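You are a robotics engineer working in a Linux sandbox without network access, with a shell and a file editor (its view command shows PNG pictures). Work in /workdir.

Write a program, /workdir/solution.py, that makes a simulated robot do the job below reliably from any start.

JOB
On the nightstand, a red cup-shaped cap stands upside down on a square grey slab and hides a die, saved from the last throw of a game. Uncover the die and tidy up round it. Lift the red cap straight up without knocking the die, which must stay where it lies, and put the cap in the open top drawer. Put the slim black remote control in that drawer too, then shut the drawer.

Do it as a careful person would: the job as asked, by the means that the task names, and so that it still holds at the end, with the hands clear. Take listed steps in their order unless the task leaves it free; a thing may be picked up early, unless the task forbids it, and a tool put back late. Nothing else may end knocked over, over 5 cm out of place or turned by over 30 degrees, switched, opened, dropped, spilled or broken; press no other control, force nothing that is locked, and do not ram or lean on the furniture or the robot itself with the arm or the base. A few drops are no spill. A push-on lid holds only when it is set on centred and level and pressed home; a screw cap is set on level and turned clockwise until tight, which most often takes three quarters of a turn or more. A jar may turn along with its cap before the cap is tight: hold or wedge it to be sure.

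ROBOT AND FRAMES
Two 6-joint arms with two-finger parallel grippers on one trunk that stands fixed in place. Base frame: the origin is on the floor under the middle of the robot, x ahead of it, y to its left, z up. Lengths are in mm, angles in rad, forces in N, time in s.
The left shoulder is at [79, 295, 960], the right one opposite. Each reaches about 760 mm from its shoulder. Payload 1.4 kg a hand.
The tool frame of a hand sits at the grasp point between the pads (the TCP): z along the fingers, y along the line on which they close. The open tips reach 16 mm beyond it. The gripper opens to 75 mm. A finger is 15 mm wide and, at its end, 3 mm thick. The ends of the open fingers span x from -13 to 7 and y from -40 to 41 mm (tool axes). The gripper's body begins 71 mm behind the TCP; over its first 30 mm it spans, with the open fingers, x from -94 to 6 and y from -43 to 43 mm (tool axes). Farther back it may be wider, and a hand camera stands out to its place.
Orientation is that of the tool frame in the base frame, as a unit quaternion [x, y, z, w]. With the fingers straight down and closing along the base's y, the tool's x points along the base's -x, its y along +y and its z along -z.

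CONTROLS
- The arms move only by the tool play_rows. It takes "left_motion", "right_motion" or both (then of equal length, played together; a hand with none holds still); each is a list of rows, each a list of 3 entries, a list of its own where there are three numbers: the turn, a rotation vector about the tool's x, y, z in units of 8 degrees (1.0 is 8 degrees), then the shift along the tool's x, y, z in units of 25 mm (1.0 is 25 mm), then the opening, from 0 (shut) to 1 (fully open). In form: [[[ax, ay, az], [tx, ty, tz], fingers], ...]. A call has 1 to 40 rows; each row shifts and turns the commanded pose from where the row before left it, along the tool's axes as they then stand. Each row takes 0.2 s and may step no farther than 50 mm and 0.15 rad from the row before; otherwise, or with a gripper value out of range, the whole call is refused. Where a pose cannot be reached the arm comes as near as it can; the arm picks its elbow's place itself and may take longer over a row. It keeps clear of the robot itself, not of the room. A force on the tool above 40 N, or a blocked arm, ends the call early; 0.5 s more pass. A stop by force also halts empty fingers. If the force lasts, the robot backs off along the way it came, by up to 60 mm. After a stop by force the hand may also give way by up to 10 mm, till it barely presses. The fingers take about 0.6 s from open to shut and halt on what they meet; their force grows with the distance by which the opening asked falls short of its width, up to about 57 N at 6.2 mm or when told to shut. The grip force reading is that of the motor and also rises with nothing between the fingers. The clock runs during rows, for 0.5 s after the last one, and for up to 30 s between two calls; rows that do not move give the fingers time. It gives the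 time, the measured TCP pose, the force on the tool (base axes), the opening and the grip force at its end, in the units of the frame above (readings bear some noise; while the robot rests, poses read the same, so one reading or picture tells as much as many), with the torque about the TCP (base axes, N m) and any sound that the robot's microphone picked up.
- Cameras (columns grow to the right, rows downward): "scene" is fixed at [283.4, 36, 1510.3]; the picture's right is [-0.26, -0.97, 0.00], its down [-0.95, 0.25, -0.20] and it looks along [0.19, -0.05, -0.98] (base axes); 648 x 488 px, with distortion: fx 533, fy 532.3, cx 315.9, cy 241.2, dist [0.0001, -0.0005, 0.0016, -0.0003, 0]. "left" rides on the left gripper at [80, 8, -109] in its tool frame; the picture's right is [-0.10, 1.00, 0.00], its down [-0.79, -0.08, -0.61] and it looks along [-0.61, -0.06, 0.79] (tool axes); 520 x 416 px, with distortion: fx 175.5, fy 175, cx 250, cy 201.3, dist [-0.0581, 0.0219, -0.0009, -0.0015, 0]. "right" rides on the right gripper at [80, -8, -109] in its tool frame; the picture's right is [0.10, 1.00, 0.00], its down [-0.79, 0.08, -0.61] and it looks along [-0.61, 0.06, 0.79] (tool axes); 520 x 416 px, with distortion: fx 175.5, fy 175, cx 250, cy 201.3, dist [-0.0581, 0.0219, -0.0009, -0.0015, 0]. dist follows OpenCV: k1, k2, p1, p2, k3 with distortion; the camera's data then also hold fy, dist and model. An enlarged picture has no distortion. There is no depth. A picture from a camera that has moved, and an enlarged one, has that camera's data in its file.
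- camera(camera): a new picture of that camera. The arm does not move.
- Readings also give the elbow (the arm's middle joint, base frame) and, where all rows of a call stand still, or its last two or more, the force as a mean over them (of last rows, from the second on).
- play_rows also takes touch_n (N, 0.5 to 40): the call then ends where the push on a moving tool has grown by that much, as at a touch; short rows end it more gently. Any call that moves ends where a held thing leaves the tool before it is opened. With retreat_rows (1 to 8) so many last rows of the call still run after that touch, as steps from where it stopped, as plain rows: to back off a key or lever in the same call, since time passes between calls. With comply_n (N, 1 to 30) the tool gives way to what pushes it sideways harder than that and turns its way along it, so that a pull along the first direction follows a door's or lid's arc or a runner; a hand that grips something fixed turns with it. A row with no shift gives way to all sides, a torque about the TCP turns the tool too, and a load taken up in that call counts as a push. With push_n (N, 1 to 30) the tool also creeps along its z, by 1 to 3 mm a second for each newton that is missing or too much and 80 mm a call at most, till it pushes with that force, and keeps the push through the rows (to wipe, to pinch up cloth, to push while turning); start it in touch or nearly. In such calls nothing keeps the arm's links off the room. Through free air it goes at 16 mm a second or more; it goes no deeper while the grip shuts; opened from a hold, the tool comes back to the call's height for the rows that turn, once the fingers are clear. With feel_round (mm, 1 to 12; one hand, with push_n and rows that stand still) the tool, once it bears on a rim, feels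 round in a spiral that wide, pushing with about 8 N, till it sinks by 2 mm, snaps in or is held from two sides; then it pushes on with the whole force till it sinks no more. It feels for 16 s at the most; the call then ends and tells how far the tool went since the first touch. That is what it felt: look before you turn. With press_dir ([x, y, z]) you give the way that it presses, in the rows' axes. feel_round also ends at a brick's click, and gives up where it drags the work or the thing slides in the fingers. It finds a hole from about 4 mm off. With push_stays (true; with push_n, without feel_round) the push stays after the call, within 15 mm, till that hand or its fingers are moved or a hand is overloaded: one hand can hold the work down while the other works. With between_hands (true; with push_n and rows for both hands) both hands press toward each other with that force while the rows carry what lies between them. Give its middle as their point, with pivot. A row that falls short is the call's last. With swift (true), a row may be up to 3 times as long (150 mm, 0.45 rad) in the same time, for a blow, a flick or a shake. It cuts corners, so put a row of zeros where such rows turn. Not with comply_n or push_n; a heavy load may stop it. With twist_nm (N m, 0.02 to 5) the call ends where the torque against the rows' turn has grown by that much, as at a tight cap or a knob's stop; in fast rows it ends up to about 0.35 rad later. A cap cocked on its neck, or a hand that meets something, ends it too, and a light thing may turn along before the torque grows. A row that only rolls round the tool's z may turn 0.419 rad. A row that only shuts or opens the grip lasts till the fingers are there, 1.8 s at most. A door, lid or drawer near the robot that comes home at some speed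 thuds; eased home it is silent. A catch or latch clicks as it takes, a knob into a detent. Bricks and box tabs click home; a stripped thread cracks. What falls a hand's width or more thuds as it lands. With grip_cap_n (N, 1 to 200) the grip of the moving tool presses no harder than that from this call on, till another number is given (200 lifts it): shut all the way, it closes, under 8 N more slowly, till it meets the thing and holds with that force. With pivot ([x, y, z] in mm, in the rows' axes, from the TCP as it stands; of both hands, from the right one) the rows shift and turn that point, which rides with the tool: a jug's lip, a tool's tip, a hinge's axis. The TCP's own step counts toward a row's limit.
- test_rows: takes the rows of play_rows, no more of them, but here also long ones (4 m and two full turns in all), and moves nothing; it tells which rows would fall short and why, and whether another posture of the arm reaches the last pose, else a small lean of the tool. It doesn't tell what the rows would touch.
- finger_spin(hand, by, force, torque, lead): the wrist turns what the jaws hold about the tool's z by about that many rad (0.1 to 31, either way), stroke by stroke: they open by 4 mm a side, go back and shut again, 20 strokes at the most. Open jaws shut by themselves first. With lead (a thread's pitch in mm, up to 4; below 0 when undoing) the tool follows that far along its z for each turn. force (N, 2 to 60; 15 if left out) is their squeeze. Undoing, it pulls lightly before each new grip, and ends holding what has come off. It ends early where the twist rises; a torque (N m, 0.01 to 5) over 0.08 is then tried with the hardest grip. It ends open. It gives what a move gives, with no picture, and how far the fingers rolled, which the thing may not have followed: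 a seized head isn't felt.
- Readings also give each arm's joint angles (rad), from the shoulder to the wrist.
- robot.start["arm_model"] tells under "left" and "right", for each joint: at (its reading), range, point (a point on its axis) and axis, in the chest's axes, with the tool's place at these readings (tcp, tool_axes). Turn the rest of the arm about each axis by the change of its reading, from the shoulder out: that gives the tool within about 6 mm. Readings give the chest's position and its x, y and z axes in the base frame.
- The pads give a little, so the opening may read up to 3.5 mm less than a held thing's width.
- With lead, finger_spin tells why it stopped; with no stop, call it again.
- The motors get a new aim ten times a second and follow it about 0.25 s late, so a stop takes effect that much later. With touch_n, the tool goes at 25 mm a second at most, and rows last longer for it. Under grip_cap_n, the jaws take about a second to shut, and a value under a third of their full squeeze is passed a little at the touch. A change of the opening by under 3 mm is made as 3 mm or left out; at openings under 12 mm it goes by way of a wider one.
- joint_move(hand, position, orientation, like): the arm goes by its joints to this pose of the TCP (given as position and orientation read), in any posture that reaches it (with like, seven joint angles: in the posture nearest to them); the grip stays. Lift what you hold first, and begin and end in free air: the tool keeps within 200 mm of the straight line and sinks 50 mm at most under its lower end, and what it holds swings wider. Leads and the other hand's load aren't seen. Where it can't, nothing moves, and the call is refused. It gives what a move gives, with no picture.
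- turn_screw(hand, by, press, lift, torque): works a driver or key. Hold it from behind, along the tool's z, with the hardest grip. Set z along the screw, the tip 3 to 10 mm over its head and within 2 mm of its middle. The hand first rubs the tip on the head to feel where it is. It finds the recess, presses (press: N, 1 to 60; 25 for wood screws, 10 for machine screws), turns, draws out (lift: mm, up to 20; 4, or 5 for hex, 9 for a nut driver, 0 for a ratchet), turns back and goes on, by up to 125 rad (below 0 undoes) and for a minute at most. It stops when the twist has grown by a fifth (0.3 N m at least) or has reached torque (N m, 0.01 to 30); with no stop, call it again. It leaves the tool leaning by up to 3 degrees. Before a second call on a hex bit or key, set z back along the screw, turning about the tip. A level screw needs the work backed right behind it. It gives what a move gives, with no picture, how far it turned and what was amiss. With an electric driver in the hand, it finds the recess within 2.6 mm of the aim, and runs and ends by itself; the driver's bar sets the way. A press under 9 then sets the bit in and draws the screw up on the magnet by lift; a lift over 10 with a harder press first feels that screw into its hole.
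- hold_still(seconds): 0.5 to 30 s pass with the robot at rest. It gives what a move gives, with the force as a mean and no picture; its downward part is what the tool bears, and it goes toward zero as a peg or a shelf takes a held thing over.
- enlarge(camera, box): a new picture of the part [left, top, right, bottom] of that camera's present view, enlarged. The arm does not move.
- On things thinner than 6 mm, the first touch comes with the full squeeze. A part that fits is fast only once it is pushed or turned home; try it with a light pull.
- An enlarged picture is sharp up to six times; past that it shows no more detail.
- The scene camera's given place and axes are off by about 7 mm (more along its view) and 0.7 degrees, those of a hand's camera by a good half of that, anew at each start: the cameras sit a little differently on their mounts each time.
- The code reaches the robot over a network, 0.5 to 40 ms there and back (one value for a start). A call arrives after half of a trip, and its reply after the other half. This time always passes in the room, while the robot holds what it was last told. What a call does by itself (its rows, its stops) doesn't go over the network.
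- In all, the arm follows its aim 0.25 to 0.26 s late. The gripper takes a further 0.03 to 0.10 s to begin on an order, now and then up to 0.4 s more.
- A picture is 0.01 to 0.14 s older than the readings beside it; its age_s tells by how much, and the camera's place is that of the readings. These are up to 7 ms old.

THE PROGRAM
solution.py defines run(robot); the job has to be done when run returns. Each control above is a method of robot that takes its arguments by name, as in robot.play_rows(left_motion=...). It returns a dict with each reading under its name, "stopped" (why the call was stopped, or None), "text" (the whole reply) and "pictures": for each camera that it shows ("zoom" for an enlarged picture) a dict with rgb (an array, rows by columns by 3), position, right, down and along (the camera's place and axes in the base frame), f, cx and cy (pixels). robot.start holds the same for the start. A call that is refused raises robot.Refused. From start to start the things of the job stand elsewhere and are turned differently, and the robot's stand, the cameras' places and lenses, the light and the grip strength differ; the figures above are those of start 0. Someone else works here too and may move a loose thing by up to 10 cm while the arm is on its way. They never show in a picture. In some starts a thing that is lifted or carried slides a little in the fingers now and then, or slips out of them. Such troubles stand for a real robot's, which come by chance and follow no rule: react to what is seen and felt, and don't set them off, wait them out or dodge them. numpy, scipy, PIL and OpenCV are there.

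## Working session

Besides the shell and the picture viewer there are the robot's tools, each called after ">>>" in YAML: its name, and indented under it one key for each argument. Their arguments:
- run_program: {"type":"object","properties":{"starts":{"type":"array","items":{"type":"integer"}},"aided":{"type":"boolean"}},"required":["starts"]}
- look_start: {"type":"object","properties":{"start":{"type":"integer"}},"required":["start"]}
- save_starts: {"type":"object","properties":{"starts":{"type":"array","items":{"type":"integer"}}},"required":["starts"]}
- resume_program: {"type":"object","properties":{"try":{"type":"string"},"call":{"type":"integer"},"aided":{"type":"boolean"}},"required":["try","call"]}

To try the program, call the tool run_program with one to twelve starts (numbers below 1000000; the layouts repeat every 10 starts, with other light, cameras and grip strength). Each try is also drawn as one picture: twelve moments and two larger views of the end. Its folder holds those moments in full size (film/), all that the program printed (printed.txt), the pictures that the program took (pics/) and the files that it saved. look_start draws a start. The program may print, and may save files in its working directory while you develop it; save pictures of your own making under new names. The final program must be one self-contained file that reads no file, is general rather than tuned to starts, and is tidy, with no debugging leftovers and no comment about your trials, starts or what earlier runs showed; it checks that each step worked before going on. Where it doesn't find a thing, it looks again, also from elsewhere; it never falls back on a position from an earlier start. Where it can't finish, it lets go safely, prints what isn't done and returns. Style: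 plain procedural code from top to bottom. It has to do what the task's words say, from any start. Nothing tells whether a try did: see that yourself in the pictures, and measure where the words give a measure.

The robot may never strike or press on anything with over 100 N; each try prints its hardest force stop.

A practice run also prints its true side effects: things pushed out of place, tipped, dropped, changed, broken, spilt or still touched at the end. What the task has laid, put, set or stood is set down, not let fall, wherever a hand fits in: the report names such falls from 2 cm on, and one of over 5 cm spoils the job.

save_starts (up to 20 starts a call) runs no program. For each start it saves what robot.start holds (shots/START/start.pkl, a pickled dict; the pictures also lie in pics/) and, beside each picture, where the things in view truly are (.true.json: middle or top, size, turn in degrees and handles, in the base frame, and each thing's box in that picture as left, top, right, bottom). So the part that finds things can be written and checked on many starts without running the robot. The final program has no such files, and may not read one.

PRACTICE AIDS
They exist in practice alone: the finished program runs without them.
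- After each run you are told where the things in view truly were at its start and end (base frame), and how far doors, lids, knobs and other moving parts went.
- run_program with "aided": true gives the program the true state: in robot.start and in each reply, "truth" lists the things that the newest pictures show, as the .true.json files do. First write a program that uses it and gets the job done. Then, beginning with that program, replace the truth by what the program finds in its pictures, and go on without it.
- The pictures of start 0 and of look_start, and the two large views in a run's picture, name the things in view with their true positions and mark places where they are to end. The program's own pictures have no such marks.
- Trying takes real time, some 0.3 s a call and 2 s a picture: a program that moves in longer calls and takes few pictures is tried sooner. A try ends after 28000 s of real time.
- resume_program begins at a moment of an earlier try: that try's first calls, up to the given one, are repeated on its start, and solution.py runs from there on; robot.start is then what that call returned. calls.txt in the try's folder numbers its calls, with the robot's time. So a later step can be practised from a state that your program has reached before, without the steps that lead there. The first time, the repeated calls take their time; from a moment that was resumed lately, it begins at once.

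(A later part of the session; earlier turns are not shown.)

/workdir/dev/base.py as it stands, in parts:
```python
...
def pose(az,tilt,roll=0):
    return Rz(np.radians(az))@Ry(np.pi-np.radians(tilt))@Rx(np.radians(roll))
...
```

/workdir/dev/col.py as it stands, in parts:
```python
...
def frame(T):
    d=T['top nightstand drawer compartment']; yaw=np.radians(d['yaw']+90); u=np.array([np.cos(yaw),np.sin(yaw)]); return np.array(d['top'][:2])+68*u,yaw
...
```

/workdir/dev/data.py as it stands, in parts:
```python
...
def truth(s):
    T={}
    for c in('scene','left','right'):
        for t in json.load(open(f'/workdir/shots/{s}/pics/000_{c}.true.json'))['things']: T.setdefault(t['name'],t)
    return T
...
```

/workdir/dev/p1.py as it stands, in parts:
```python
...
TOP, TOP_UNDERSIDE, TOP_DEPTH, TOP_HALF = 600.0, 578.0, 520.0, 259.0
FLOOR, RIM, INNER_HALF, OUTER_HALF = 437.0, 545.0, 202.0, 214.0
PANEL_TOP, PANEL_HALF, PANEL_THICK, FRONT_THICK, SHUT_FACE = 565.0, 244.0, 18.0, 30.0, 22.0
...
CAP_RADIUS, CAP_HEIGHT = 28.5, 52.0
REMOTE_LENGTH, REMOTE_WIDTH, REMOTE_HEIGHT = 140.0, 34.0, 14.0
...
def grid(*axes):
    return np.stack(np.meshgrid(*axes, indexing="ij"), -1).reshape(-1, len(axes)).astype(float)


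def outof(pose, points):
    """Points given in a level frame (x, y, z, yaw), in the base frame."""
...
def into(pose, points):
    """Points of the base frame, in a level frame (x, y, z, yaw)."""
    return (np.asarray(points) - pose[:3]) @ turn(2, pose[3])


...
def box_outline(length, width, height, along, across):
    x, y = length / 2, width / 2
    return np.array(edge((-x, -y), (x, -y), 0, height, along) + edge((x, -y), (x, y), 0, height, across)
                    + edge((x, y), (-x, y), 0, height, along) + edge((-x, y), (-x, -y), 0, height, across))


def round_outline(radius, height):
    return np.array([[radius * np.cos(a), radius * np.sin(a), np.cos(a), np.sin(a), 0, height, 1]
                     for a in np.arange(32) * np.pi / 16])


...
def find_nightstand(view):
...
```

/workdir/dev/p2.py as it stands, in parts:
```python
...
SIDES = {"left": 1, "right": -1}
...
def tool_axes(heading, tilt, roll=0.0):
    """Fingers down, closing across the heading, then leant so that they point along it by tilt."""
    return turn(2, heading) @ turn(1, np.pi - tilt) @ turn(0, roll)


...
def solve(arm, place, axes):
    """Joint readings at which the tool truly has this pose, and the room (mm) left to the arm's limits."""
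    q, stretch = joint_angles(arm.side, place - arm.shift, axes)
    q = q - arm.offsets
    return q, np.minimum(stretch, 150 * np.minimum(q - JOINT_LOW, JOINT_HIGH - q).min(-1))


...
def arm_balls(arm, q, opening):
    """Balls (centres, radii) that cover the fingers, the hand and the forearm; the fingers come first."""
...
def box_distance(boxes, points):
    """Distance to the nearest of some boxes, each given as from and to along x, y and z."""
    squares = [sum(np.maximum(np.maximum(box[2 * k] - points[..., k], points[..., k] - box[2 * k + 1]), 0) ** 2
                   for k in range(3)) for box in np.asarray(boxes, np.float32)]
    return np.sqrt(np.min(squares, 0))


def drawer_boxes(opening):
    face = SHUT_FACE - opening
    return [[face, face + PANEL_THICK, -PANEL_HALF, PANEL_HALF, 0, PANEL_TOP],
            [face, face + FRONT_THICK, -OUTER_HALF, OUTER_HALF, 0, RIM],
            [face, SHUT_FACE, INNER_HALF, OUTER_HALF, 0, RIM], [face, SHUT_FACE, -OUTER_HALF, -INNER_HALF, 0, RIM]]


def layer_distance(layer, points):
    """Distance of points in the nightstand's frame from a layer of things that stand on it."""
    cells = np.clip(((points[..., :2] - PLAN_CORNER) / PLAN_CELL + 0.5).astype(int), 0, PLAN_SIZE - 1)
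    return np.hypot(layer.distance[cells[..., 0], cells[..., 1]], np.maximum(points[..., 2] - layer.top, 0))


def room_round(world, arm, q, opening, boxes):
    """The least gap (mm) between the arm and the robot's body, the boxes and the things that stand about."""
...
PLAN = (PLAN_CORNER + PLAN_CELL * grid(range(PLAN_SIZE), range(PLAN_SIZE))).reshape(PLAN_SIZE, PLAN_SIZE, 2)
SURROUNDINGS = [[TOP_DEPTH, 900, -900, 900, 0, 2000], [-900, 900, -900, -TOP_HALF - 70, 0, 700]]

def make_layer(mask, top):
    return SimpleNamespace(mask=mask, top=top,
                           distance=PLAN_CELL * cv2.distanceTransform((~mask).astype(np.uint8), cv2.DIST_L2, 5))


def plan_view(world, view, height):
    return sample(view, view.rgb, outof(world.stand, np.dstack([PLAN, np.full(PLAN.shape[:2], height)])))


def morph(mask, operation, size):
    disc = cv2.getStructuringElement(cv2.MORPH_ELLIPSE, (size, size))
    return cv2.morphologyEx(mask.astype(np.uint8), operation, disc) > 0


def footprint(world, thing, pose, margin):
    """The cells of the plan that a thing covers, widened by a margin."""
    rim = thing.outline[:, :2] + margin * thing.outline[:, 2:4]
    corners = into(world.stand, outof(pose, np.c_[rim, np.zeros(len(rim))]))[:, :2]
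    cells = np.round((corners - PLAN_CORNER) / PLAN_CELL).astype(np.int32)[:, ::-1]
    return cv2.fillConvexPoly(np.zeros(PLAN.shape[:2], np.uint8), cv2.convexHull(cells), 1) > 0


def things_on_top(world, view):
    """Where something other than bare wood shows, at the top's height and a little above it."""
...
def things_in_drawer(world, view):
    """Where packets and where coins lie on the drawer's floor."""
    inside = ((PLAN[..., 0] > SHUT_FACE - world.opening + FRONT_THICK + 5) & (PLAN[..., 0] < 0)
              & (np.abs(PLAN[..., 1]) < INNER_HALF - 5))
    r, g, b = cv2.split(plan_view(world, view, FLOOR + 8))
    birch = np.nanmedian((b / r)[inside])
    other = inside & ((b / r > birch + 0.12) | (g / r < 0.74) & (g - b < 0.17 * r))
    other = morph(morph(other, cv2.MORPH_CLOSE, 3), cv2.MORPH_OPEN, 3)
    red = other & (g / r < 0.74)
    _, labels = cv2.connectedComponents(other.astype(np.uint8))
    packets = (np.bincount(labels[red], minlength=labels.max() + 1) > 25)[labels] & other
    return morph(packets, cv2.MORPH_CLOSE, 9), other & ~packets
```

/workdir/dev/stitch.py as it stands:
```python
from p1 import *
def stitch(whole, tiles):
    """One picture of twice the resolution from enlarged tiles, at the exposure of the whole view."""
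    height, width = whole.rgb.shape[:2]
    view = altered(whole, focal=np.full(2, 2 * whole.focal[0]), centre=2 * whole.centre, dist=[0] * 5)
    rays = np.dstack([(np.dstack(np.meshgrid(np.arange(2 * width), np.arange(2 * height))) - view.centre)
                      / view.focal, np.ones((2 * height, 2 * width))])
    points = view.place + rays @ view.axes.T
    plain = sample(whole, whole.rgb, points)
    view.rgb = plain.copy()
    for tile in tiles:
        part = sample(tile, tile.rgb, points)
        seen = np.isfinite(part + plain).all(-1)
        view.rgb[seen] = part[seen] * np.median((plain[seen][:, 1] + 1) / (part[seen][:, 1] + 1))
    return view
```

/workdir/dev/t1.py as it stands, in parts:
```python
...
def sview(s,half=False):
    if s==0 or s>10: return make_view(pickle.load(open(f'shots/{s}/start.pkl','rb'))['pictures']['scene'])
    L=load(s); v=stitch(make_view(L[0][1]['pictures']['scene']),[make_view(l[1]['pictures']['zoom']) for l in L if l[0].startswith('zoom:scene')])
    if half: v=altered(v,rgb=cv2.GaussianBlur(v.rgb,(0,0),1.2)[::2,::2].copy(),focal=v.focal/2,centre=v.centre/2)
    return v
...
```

View /workdir/dev/a.png

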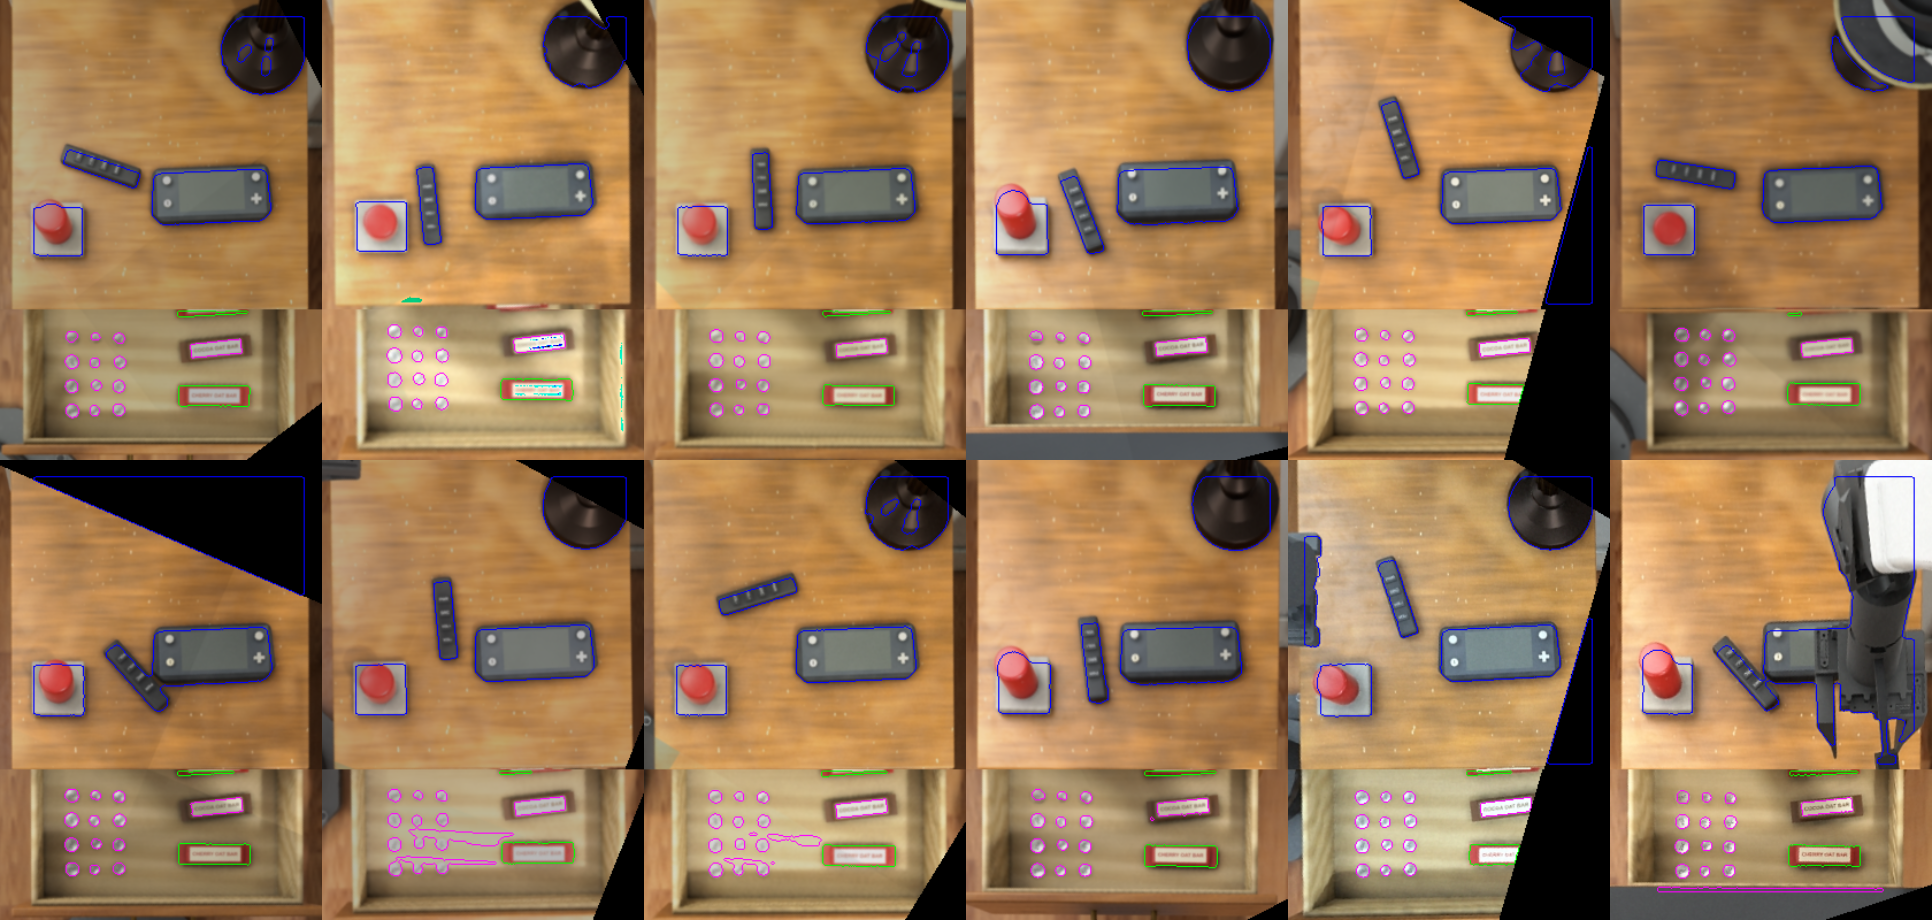

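```bash
cd /workdir/dev; python3 - <<'E'
s=open('p2.py').read()
s=s.replace("SURROUNDINGS = [[TOP_DEPTH, 900, -900, 900, 0, 2000], [-900, 900, -900, -TOP_HALF - 70, 0, 700]]",
"""SURROUNDINGS = [[TOP_DEPTH, 900, -900, 900, 0, 2000],         # the wall
                [-900, 900, -900, -TOP_HALF - 70, 0, 700],    # the bed
                [330, TOP_DEPTH, -310, -55, 0, 1200]]         # the lamp""")
a=s.index("    r, g, b = cv2.split(plan_view(world, view, FLOOR + 8))")
s=s[:a]+'''    r, g, b = cv2.split(plan_view(world, view, FLOOR + 8))
    other = inside & (g - b < 0.62 * r * np.nanmedian(((g - b) / r)[inside]))
    wrappers = morph(other & (g < 0.93 * r * np.nanmedian((g / r)[inside])), cv2.MORPH_CLOSE, 3)
    packets = (inside & np.isnan(r)).astype(np.uint8)
    for contour in cv2.findContours(wrappers.astype(np.uint8), cv2.RETR_EXTERNAL, cv2.CHAIN_APPROX_SIMPLE)[0]:
        if cv2.contourArea(cv2.convexHull(contour)) > 40:
            cv2.fillConvexPoly(packets, cv2.convexHull(contour), 1)
    return packets > 0, morph(other, cv2.MORPH_OPEN, 5)
'''
open('p2.py','w').write(s)
E
cat > p3.py <<'E'


# ---------------------------------------------------------------- planning a move

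CAP = SimpleNamespace(
    name="cap", outline=round_outline(28.0, 50.0), feature=redness_of, height=CAP_HEIGHT, round=True,
    body=grid([0], [0], [0]), radius=CAP_RADIUS, open_to=75.0, let_go_to=70.0, squeeze=12,
    grips=grid([0], np.radians([-10, 0, 10, 17, 24, 31, 38, 44])),
    stances=grid(np.radians(np.arange(0, 360, 10)), [0]))
REMOTE = SimpleNamespace(
    name="remote", outline=box_outline(139.0, 33.0, 13.0, 12, 5), feature=greyness_of, height=REMOTE_HEIGHT,
    round=False, body=grid([-56, -28, 0, 28, 56], [0], [0]), radius=19.0, open_to=54.0, let_go_to=46.0, squeeze=40,
    grips=grid([-25, 0, 25, 50], np.radians([-10, 0, 10, 20, 29, 37, 44])),
    stances=grid([0, np.pi], np.radians([0, -10, 10])))


def grasp_pose(thing, pose, grip, stance):
    """The tool's place and axes on a thing.

    A grip is (distance behind the thing's middle, tilt) and lasts while the thing is held; a stance is
    (heading relative to the thing, roll) and may be chosen anew where the thing is set down.
    """
    heading, tilt, roll = pose[..., 3] + stance[..., 0], grip[1], stance[..., 1]
    axes = tool_axes(heading, tilt, roll)
    tips_down = 1 + 8 * np.cos(tilt) + max(7 * np.sin(tilt), -3 * np.sin(tilt)) + 17 * np.abs(np.sin(roll))
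    pads = np.stack(np.broadcast_arrays(pose[..., 0] - grip[0] * np.cos(heading),
                                        pose[..., 1] - grip[0] * np.sin(heading),
                                        pose[..., 2] + (26 if thing.round else tips_down)), -1)
    return pads - axes @ ([-3, 0, 2] if thing.round else [0, 0, 8]), axes


def risk(room):
    return np.where(room > -3, np.exp(-np.maximum(room, -3) / 9), np.inf)


def free_spots(world, thing, in_drawer):
    """Poses at which the thing could lie, and the risk of putting it there."""
    yaws = [0] if thing.round else np.radians(np.arange(0, 180, 15))
    if in_drawer:
        spots = grid(np.arange(SHUT_FACE - world.opening + 50, -20, 8), np.arange(-180, 181, 8), [FLOOR], yaws)
    else:
        spots = grid(np.arange(45, 300, 25), np.arange(-200, 201, 25), [TOP], yaws)
    body = outof(spots[:, None], thing.body)
    room = np.min([layer_distance(layer, body) for layer in world.layers], 0)
    if in_drawer:
        room = np.minimum(room, box_distance(drawer_boxes(world.opening) + [[0, 900, -900, 900, 0, TOP]], body))
        coins = np.clip(thing.radius + 6 - layer_distance(world.coins, body), 0, 15).mean(1) / 15
    else:
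        room = np.minimum(room, np.minimum(body[..., 0], TOP_HALF - np.abs(body[..., 1]))) - 10
        coins = 0
    cost = risk(room.min(1) - thing.radius) + 0.6 * coins
    return np.c_[outof(world.stand, spots[:, :3]), spots[:, 3] + world.stand[3]][cost < 1.2], cost[cost < 1.2]


def grasp_risks(world, thing, arm, grip, spots):
    """For each spot, the risk of taking the thing or leaving it there with this grip, and the best stance."""
    q, room = solve(arm, *grasp_pose(thing, spots[:, None], grip, thing.stances))
    able = room > 0
    room[able] = np.minimum(room[able], room_round(world, arm, q[able], thing.open_to, drawer_boxes(world.opening)))
    cost = np.where(able, risk(room), np.inf) + 1.2 * np.abs(thing.stances[:, 1]) + 0.02 * q[..., 5] ** 2
    return cost.min(1) + 0.06 * (grip[0] / 50) ** 2 + 0.05 * grip[1] ** 2, cost.argmin(1)


def plan_moves(world, thing, pose):
    """The safest chain of moves that brings a thing into the drawer, by way of the top if need be."""
    (rests, rest_risk), (goals, goal_risk) = free_spots(world, thing, False), free_spots(world, thing, True)
    spots = np.vstack([pose, rests, goals])
    holds = list(itertools.product(world.arms, thing.grips))
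    risks, stances = map(np.array, zip(*(grasp_risks(world, thing, arm, grip, spots) for arm, grip in holds)))
    ahead = [np.r_[np.full(1 + len(rests), np.inf), goal_risk]]
    for _ in range(3):
        onward = (risks + (risks + ahead[-1]).min(1, keepdims=True)).min(0)
        ahead.append(np.minimum(ahead[-1], onward + np.r_[np.inf, rest_risk + 0.2, goal_risk + np.inf]))
    moves, here = [], 0
    while here <= len(rests):
        total = risks[:, here, None] + risks + ahead.pop()
        if not np.isfinite(total.min()):
            return []
        hold, there = np.unravel_index(total.argmin(), total.shape)
        moves.append(SimpleNamespace(arm=holds[hold][0], grip=holds[hold][1], goal=spots[there],
                                     take=thing.stances[stances[hold, here]],
                                     leave=thing.stances[stances[hold, there]], risk=(risks[hold, here], risks[hold, there], total.min())))
        here = there
    return moves
E
cat > t9.py <<'E'
exec(open('p1.py').read()+open('p2.py').read()+open('p3.py').read())
import sys,time
from t1 import sview,truth,frame
def setup(s):
    v=sview(s,True); st=find_nightstand(v)[0]; T=truth(s); o,yaw=frame(T)
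    w=SimpleNamespace(stand=st,opening=270,arms=[SimpleNamespace(name=n,side=k,offsets=np.zeros(6),shift=np.zeros(3)) for n,k in SIDES.items()])
    top=things_on_top(w,sview(s)); pk,co=things_in_drawer(w,v)
    w.stand=np.r_[o,0,yaw]; cap=np.r_[T['lid']['centre'][:2],618,0]; rem=np.r_[T['television remote']['centre'][:2],600,np.radians(T['television remote']['yaw']+90)]
    return w,v,st,top,pk,co,cap,rem
def show(w,thing,pose,M):
    for m in M:
        o=''
        for p,stance in((pose,m.take),(m.goal,m.leave)):
            q,room=solve(m.arm,*grasp_pose(thing,p,m.grip,stance))
            o+=' | uv %s yaw %d roll %d reach %.0f room %.0f'%(into(w.stand,p[:3])[:2].round(),np.degrees(p[3]+stance[0])%360,np.degrees(stance[1]),room,room_round(w,m.arm,q,thing.open_to,drawer_boxes(270)))
        print('  ',thing.name,m.arm.name,'d',m.grip[0],'tilt %.0f'%np.degrees(m.grip[1]),o,np.round(m.risk,2)); pose=m.goal
if __name__=='__main__':
  for s in map(int,sys.argv[1:]):
    w,v,st,top,pk,co,cap,rem=setup(s); t=time.time(); print(s)
    w.coins=make_layer(co,FLOOR); base=[make_layer(pk,FLOOR+18)]
    w.layers=base+[make_layer(top&~footprint(w,REMOTE,rem,8),TOP+22),make_layer(footprint(w,CAP,cap,-14),TOP+36)]
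    M=plan_moves(w,REMOTE,rem); show(w,REMOTE,rem,M)
    w.layers=base+[make_layer(top&~footprint(w,CAP,cap,60),TOP+22)]+([make_layer(footprint(w,REMOTE,M[-1].goal,10),FLOOR+1)] if M else [])
    C=plan_moves(w,CAP,cap); show(w,CAP,cap,C)
    w.layers=base+[make_layer(top&~footprint(w,REMOTE,rem,8),TOP+22),make_layer(footprint(w,CAP,cap,-14),TOP+36),make_layer(footprint(w,CAP,C[-1].goal,0),FLOOR+52)]
    M=plan_moves(w,REMOTE,rem); show(w,REMOTE,rem,M[-1:]); print('   %.1fs'%(time.time()-t))
E
python3 t9.py 10 1 2 3 4 5 6 7 8 9
```

```text
10
   remote left d 25.0 tilt 44  | uv [185.  60.] yaw 6 roll 10 reach 20 room 21 | uv [-86.  -4.] yaw 299 roll 0 reach 44 room 23 [0.37 0.12 0.68]
   cap left d 0.0 tilt 44  | uv [138. 177.] yaw 350 roll 0 reach 86 room 46 | uv [-78. 132.] yaw 50 roll 0 reach 45 room 23 [0.04 0.16 0.81]
   remote left d 25.0 tilt 44  | uv [185.  60.] yaw 6 roll 10 reach 20 room 21 | uv [-86.  -4.] yaw 299 roll 0 reach 44 room 21 [0.37 0.14 0.7 ]
   5.3s
1
   remote left d 50.0 tilt 44  | uv [250. 102.] yaw 296 roll -10 reach 29 room 35 | uv [-70.  60.] yaw 315 roll 0 reach 37 room 9 [0.36 0.47 1.06]
   cap left d 0.0 tilt 17  | uv [138. 177.] yaw 350 roll 0 reach 63 room 111 | uv [ 70. 175.] yaw 335 roll 0 reach 88 room 94 [0.01 0.   0.78]
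   cap right d 0.0 tilt 44  | uv [ 70. 175.] yaw 45 roll 0 reach 45 room 69 | uv [-142.   20.] yaw 305 roll 0 reach 31 room 11 [0.04 0.36 0.54]
   remote left d 50.0 tilt 44  | uv [250. 102.] yaw 296 roll -10 reach 29 room 35 | uv [-70.  60.] yaw 315 roll 0 reach 37 room 9 [0.36 0.47 1.12]
   3.0s
2
   remote left d 50.0 tilt 44  | uv [175.  94.] yaw 5 roll 10 reach 22 room 11 | uv [-78. -12.] yaw 299 roll 0 reach 42 room 19 [0.59 0.22 1.01]
   cap left d 0.0 tilt 44  | uv [138. 177.] yaw 350 roll 0 reach 40 room 46 | uv [-78. 132.] yaw 50 roll 0 reach 27 room 23 [0.04 0.16 0.81]
   remote left d 50.0 tilt 44  | uv [175.  94.] yaw 5 roll 10 reach 22 room 11 | uv [-70. -28.] yaw 299 roll 0 reach 39 room 23 [0.59 0.17 1.07]
   4.2s
3
   remote left d 50.0 tilt 44  | uv [210.  74.] yaw 3 roll 0 reach 11 room 20 | uv [-78. -36.] yaw 285 roll 0 reach 44 room 24 [0.38 0.16 0.65]
   cap left d 0.0 tilt 44  | uv [138. 177.] yaw 350 roll 0 reach 86 room 46 | uv [-166.   28.] yaw 230 roll 0 reach 47 room 6 [0.04 0.57 0.73]
   remote left d 50.0 tilt 44  | uv [210.  74.] yaw 3 roll 0 reach 11 room 20 | uv [-86. -28.] yaw 270 roll 0 reach 43 room 9 [0.38 0.46 0.93]
   5.2s
4
   remote left d 25.0 tilt 44  | uv [166.  75.] yaw 20 roll 10 reach 28 room 22 | uv [-86.  -4.] yaw 299 roll 0 reach 44 room 23 [0.35 0.12 0.68]
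   cap left d 0.0 tilt 44  | uv [138. 177.] yaw 350 roll 0 reach 86 room 46 | uv [-78. 132.] yaw 50 roll 0 reach 45 room 23 [0.04 0.16 0.81]
   remote left d 25.0 tilt 44  | uv [166.  75.] yaw 20 roll 10 reach 28 room 22 | uv [-86.  -4.] yaw 299 roll 0 reach 44 room 21 [0.35 0.14 0.69]
   5.2s
5
   remote left d 0.0 tilt 0  | uv [297.  85.] yaw 287 roll 0 reach 112 room 65 | uv [120.  75.] yaw 270 roll 0 reach 50 room 50 [0.02 0.02 0.56]
   remote right d 0.0 tilt 37  | uv [120.  75.] yaw 90 roll 0 reach 38 room 42 | uv [-94.  20.] yaw 29 roll 0 reach 42 room 30 [0.05 0.06 0.27]
   cap right d 0.0 tilt 44  | uv [138. 177.] yaw 40 roll 0 reach 139 room 52 | uv [-174.   20.] yaw 300 roll 0 reach 15 room 8 [0.03 0.47 0.76]
   remote right d -25.0 tilt 37  | uv [297.  85.] yaw 287 roll 0 reach -226 room 31 | uv [-70.  36.] yaw 0 roll 0 reach 35 room 25 [0.05 0.1  0.34]
   3.2s
6
   remote left d 25.0 tilt 37  | uv [235. 131.] yaw 305 roll 0 reach 90 room 49 | uv [-78.  12.] yaw 345 roll 0 reach 20 room 22 [0.05 0.15 0.37]
   cap left d 0.0 tilt 44  | uv [138. 177.] yaw 340 roll 0 reach 107 room 63 | uv [-158.   12.] yaw 275 roll 0 reach 12 room 11 [0.03 0.33 0.62]
   remote left d 0.0 tilt 37  | uv [235. 131.] yaw 305 roll 0 reach 76 room 39 | uv [-70.  20.] yaw 300 roll 0 reach 20 room 19 [0.05 0.15 0.45]
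   5.0s
7
   remote right d 50.0 tilt 29  | uv [161.  42.] yaw 42 roll 10 reach 12 room 0 | uv [-78.  68.] yaw 75 roll 0 reach 56 room 33 [1.28 0.1  1.68]
   cap left d 0.0 tilt 44  | uv [138. 177.] yaw 350 roll 0 reach 86 room 46 | uv [-166.   28.] yaw 230 roll 0 reach 47 room 6 [0.04 0.57 0.72]
   remote right d 50.0 tilt 29  | uv [161.  42.] yaw 42 roll 10 reach 12 room 0 | uv [-70.  36.] yaw 75 roll 0 reach 58 room 20 [1.28 0.19 1.76]
   5.0s
8
   remote left d 0.0 tilt 20  | uv [257.  64.] yaw 275 roll 0 reach 107 room 41 | uv [70. 25.] yaw 15 roll 0 reach 36 room 74 [0.05 0.04 0.57]
   remote right d 0.0 tilt 29  | uv [70. 25.] yaw 15 roll 0 reach 33 room 57 | uv [-94.  20.] yaw 29 roll 0 reach 40 room 34 [0.04 0.04 0.23]
   cap right d 0.0 tilt 44  | uv [138. 177.] yaw 40 roll 0 reach 139 room 52 | uv [-174.   12.] yaw 300 roll 0 reach 9 room 8 [0.03 0.47 0.69]
   remote right d 0.0 tilt 37  | uv [257.  64.] yaw 95 roll 0 reach -64 room 30 | uv [-70.  -4.] yaw 0 roll 0 reach 28 room 25 [0.05 0.09 0.36]
   3.4s
9
   remote left d 0.0 tilt 20  | uv [301.  80.] yaw 17 roll 0 reach 109 room 57 | uv [270. 150.] yaw 29 roll 0 reach 149 room 67 [0.01 0.02 0.6 ]
   remote right d 0.0 tilt 44  | uv [270. 150.] yaw 29 roll 0 reach 27 room 24 | uv [-94.  20.] yaw 29 roll 0 reach 29 room 28 [0.1  0.08 0.34]
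   cap right d 0.0 tilt 10  | uv [138. 177.] yaw 50 roll 0 reach 31 room 108 | uv [-102.  148.] yaw 10 roll 0 reach 59 room 23 [0.03 0.08 0.77]
   remote right d 25.0 tilt 44  | uv [301.  80.] yaw 197 roll 0 reach -310 room 44 | uv [-86.  -4.] yaw 29 roll 0 reach 29 room 20 [0.06 0.15 0.39]
   2.8s
```

```bash
cd /workdir/dev; cat > t10.py <<'E'
exec(open('t9.py').read().split("if __name__")[0])
w,v,st,top,pk,co,cap,rem=setup(7)
m=top&~footprint(w,REMOTE,rem,8)
w.layers=[make_layer(m,TOP+22)]
for d in(25,50,56):
  for t in(29,37,44):
    o=''
    for ro in(-10,0,10):
        q,room=solve(w.arms[1],*grasp_pose(REMOTE,rem,np.array([d,np.radians(t)]),np.radians([0,ro])))
        c,r=arm_balls(w.arms[1],q,54); g=layer_distance(w.layers[0],into(w.stand,c))-r
        o+=' | reach %.0f room %.0f ball %d %.0f'%(room,room_round(w,w.arms[1],q,54,drawer_boxes(270)),g.argmin(),g.min())
    print(d,t,o)
im=np.nan_to_num(plan_view(SimpleNamespace(stand=st),sview(7),TOP+7)).clip(0,255).astype(np.uint8)[...,::-1].copy()
im[m]=im[m]//2+np.array([100,0,0],np.uint8)
q,room=solve(w.arms[1],*grasp_pose(REMOTE,rem,np.array([50,np.radians(44)]),np.radians([0,0]))); c,r=arm_balls(w.arms[1],q,54)
im=cv2.resize(im,None,fx=6,fy=6)
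for p,rr in zip(into(w.stand,c),r):
    if p[2]-rr<630: cv2.circle(im,tuple((((p[:2]-PLAN_CORNER)/2+.5)*6)[::-1].astype(int)),int(rr*3),(0,255,0),1)
cv2.imwrite('a.png',im[1150:2000,1150:2000][::-1,::-1])
E
python3 t10.py
```

```text
25 29  | reach -216 room 90 ball 26 101 | reach -225 room 90 ball 26 97 | reach -234 room 93 ball 26 93
25 37  | reach -250 room 79 ball 26 102 | reach -259 room 79 ball 26 97 | reach -266 room 81 ball 26 94
25 44  | reach -279 room 69 ball 26 109 | reach -287 room 69 ball 26 104 | reach -294 room 72 ball 26 102
50 29  | reach -241 room 93 ball 26 100 | reach -250 room 93 ball 26 101 | reach -258 room 95 ball 26 97
50 37  | reach -275 room 81 ball 26 106 | reach -283 room 81 ball 26 100 | reach -290 room 84 ball 26 98
50 44  | reach -303 room 72 ball 26 111 | reach -311 room 72 ball 26 108 | reach -318 room 74 ball 26 106
56 29  | reach -247 room 93 ball 26 101 | reach -255 room 93 ball 26 102 | reach -263 room 96 ball 26 98
56 37  | reach -280 room 82 ball 26 106 | reach -289 room 82 ball 26 101 | reach -296 room 84 ball 26 99
56 44  | reach -309 room 73 ball 26 111 | reach -317 room 73 ball 26 108 | reach -323 room 75 ball 26 106
```

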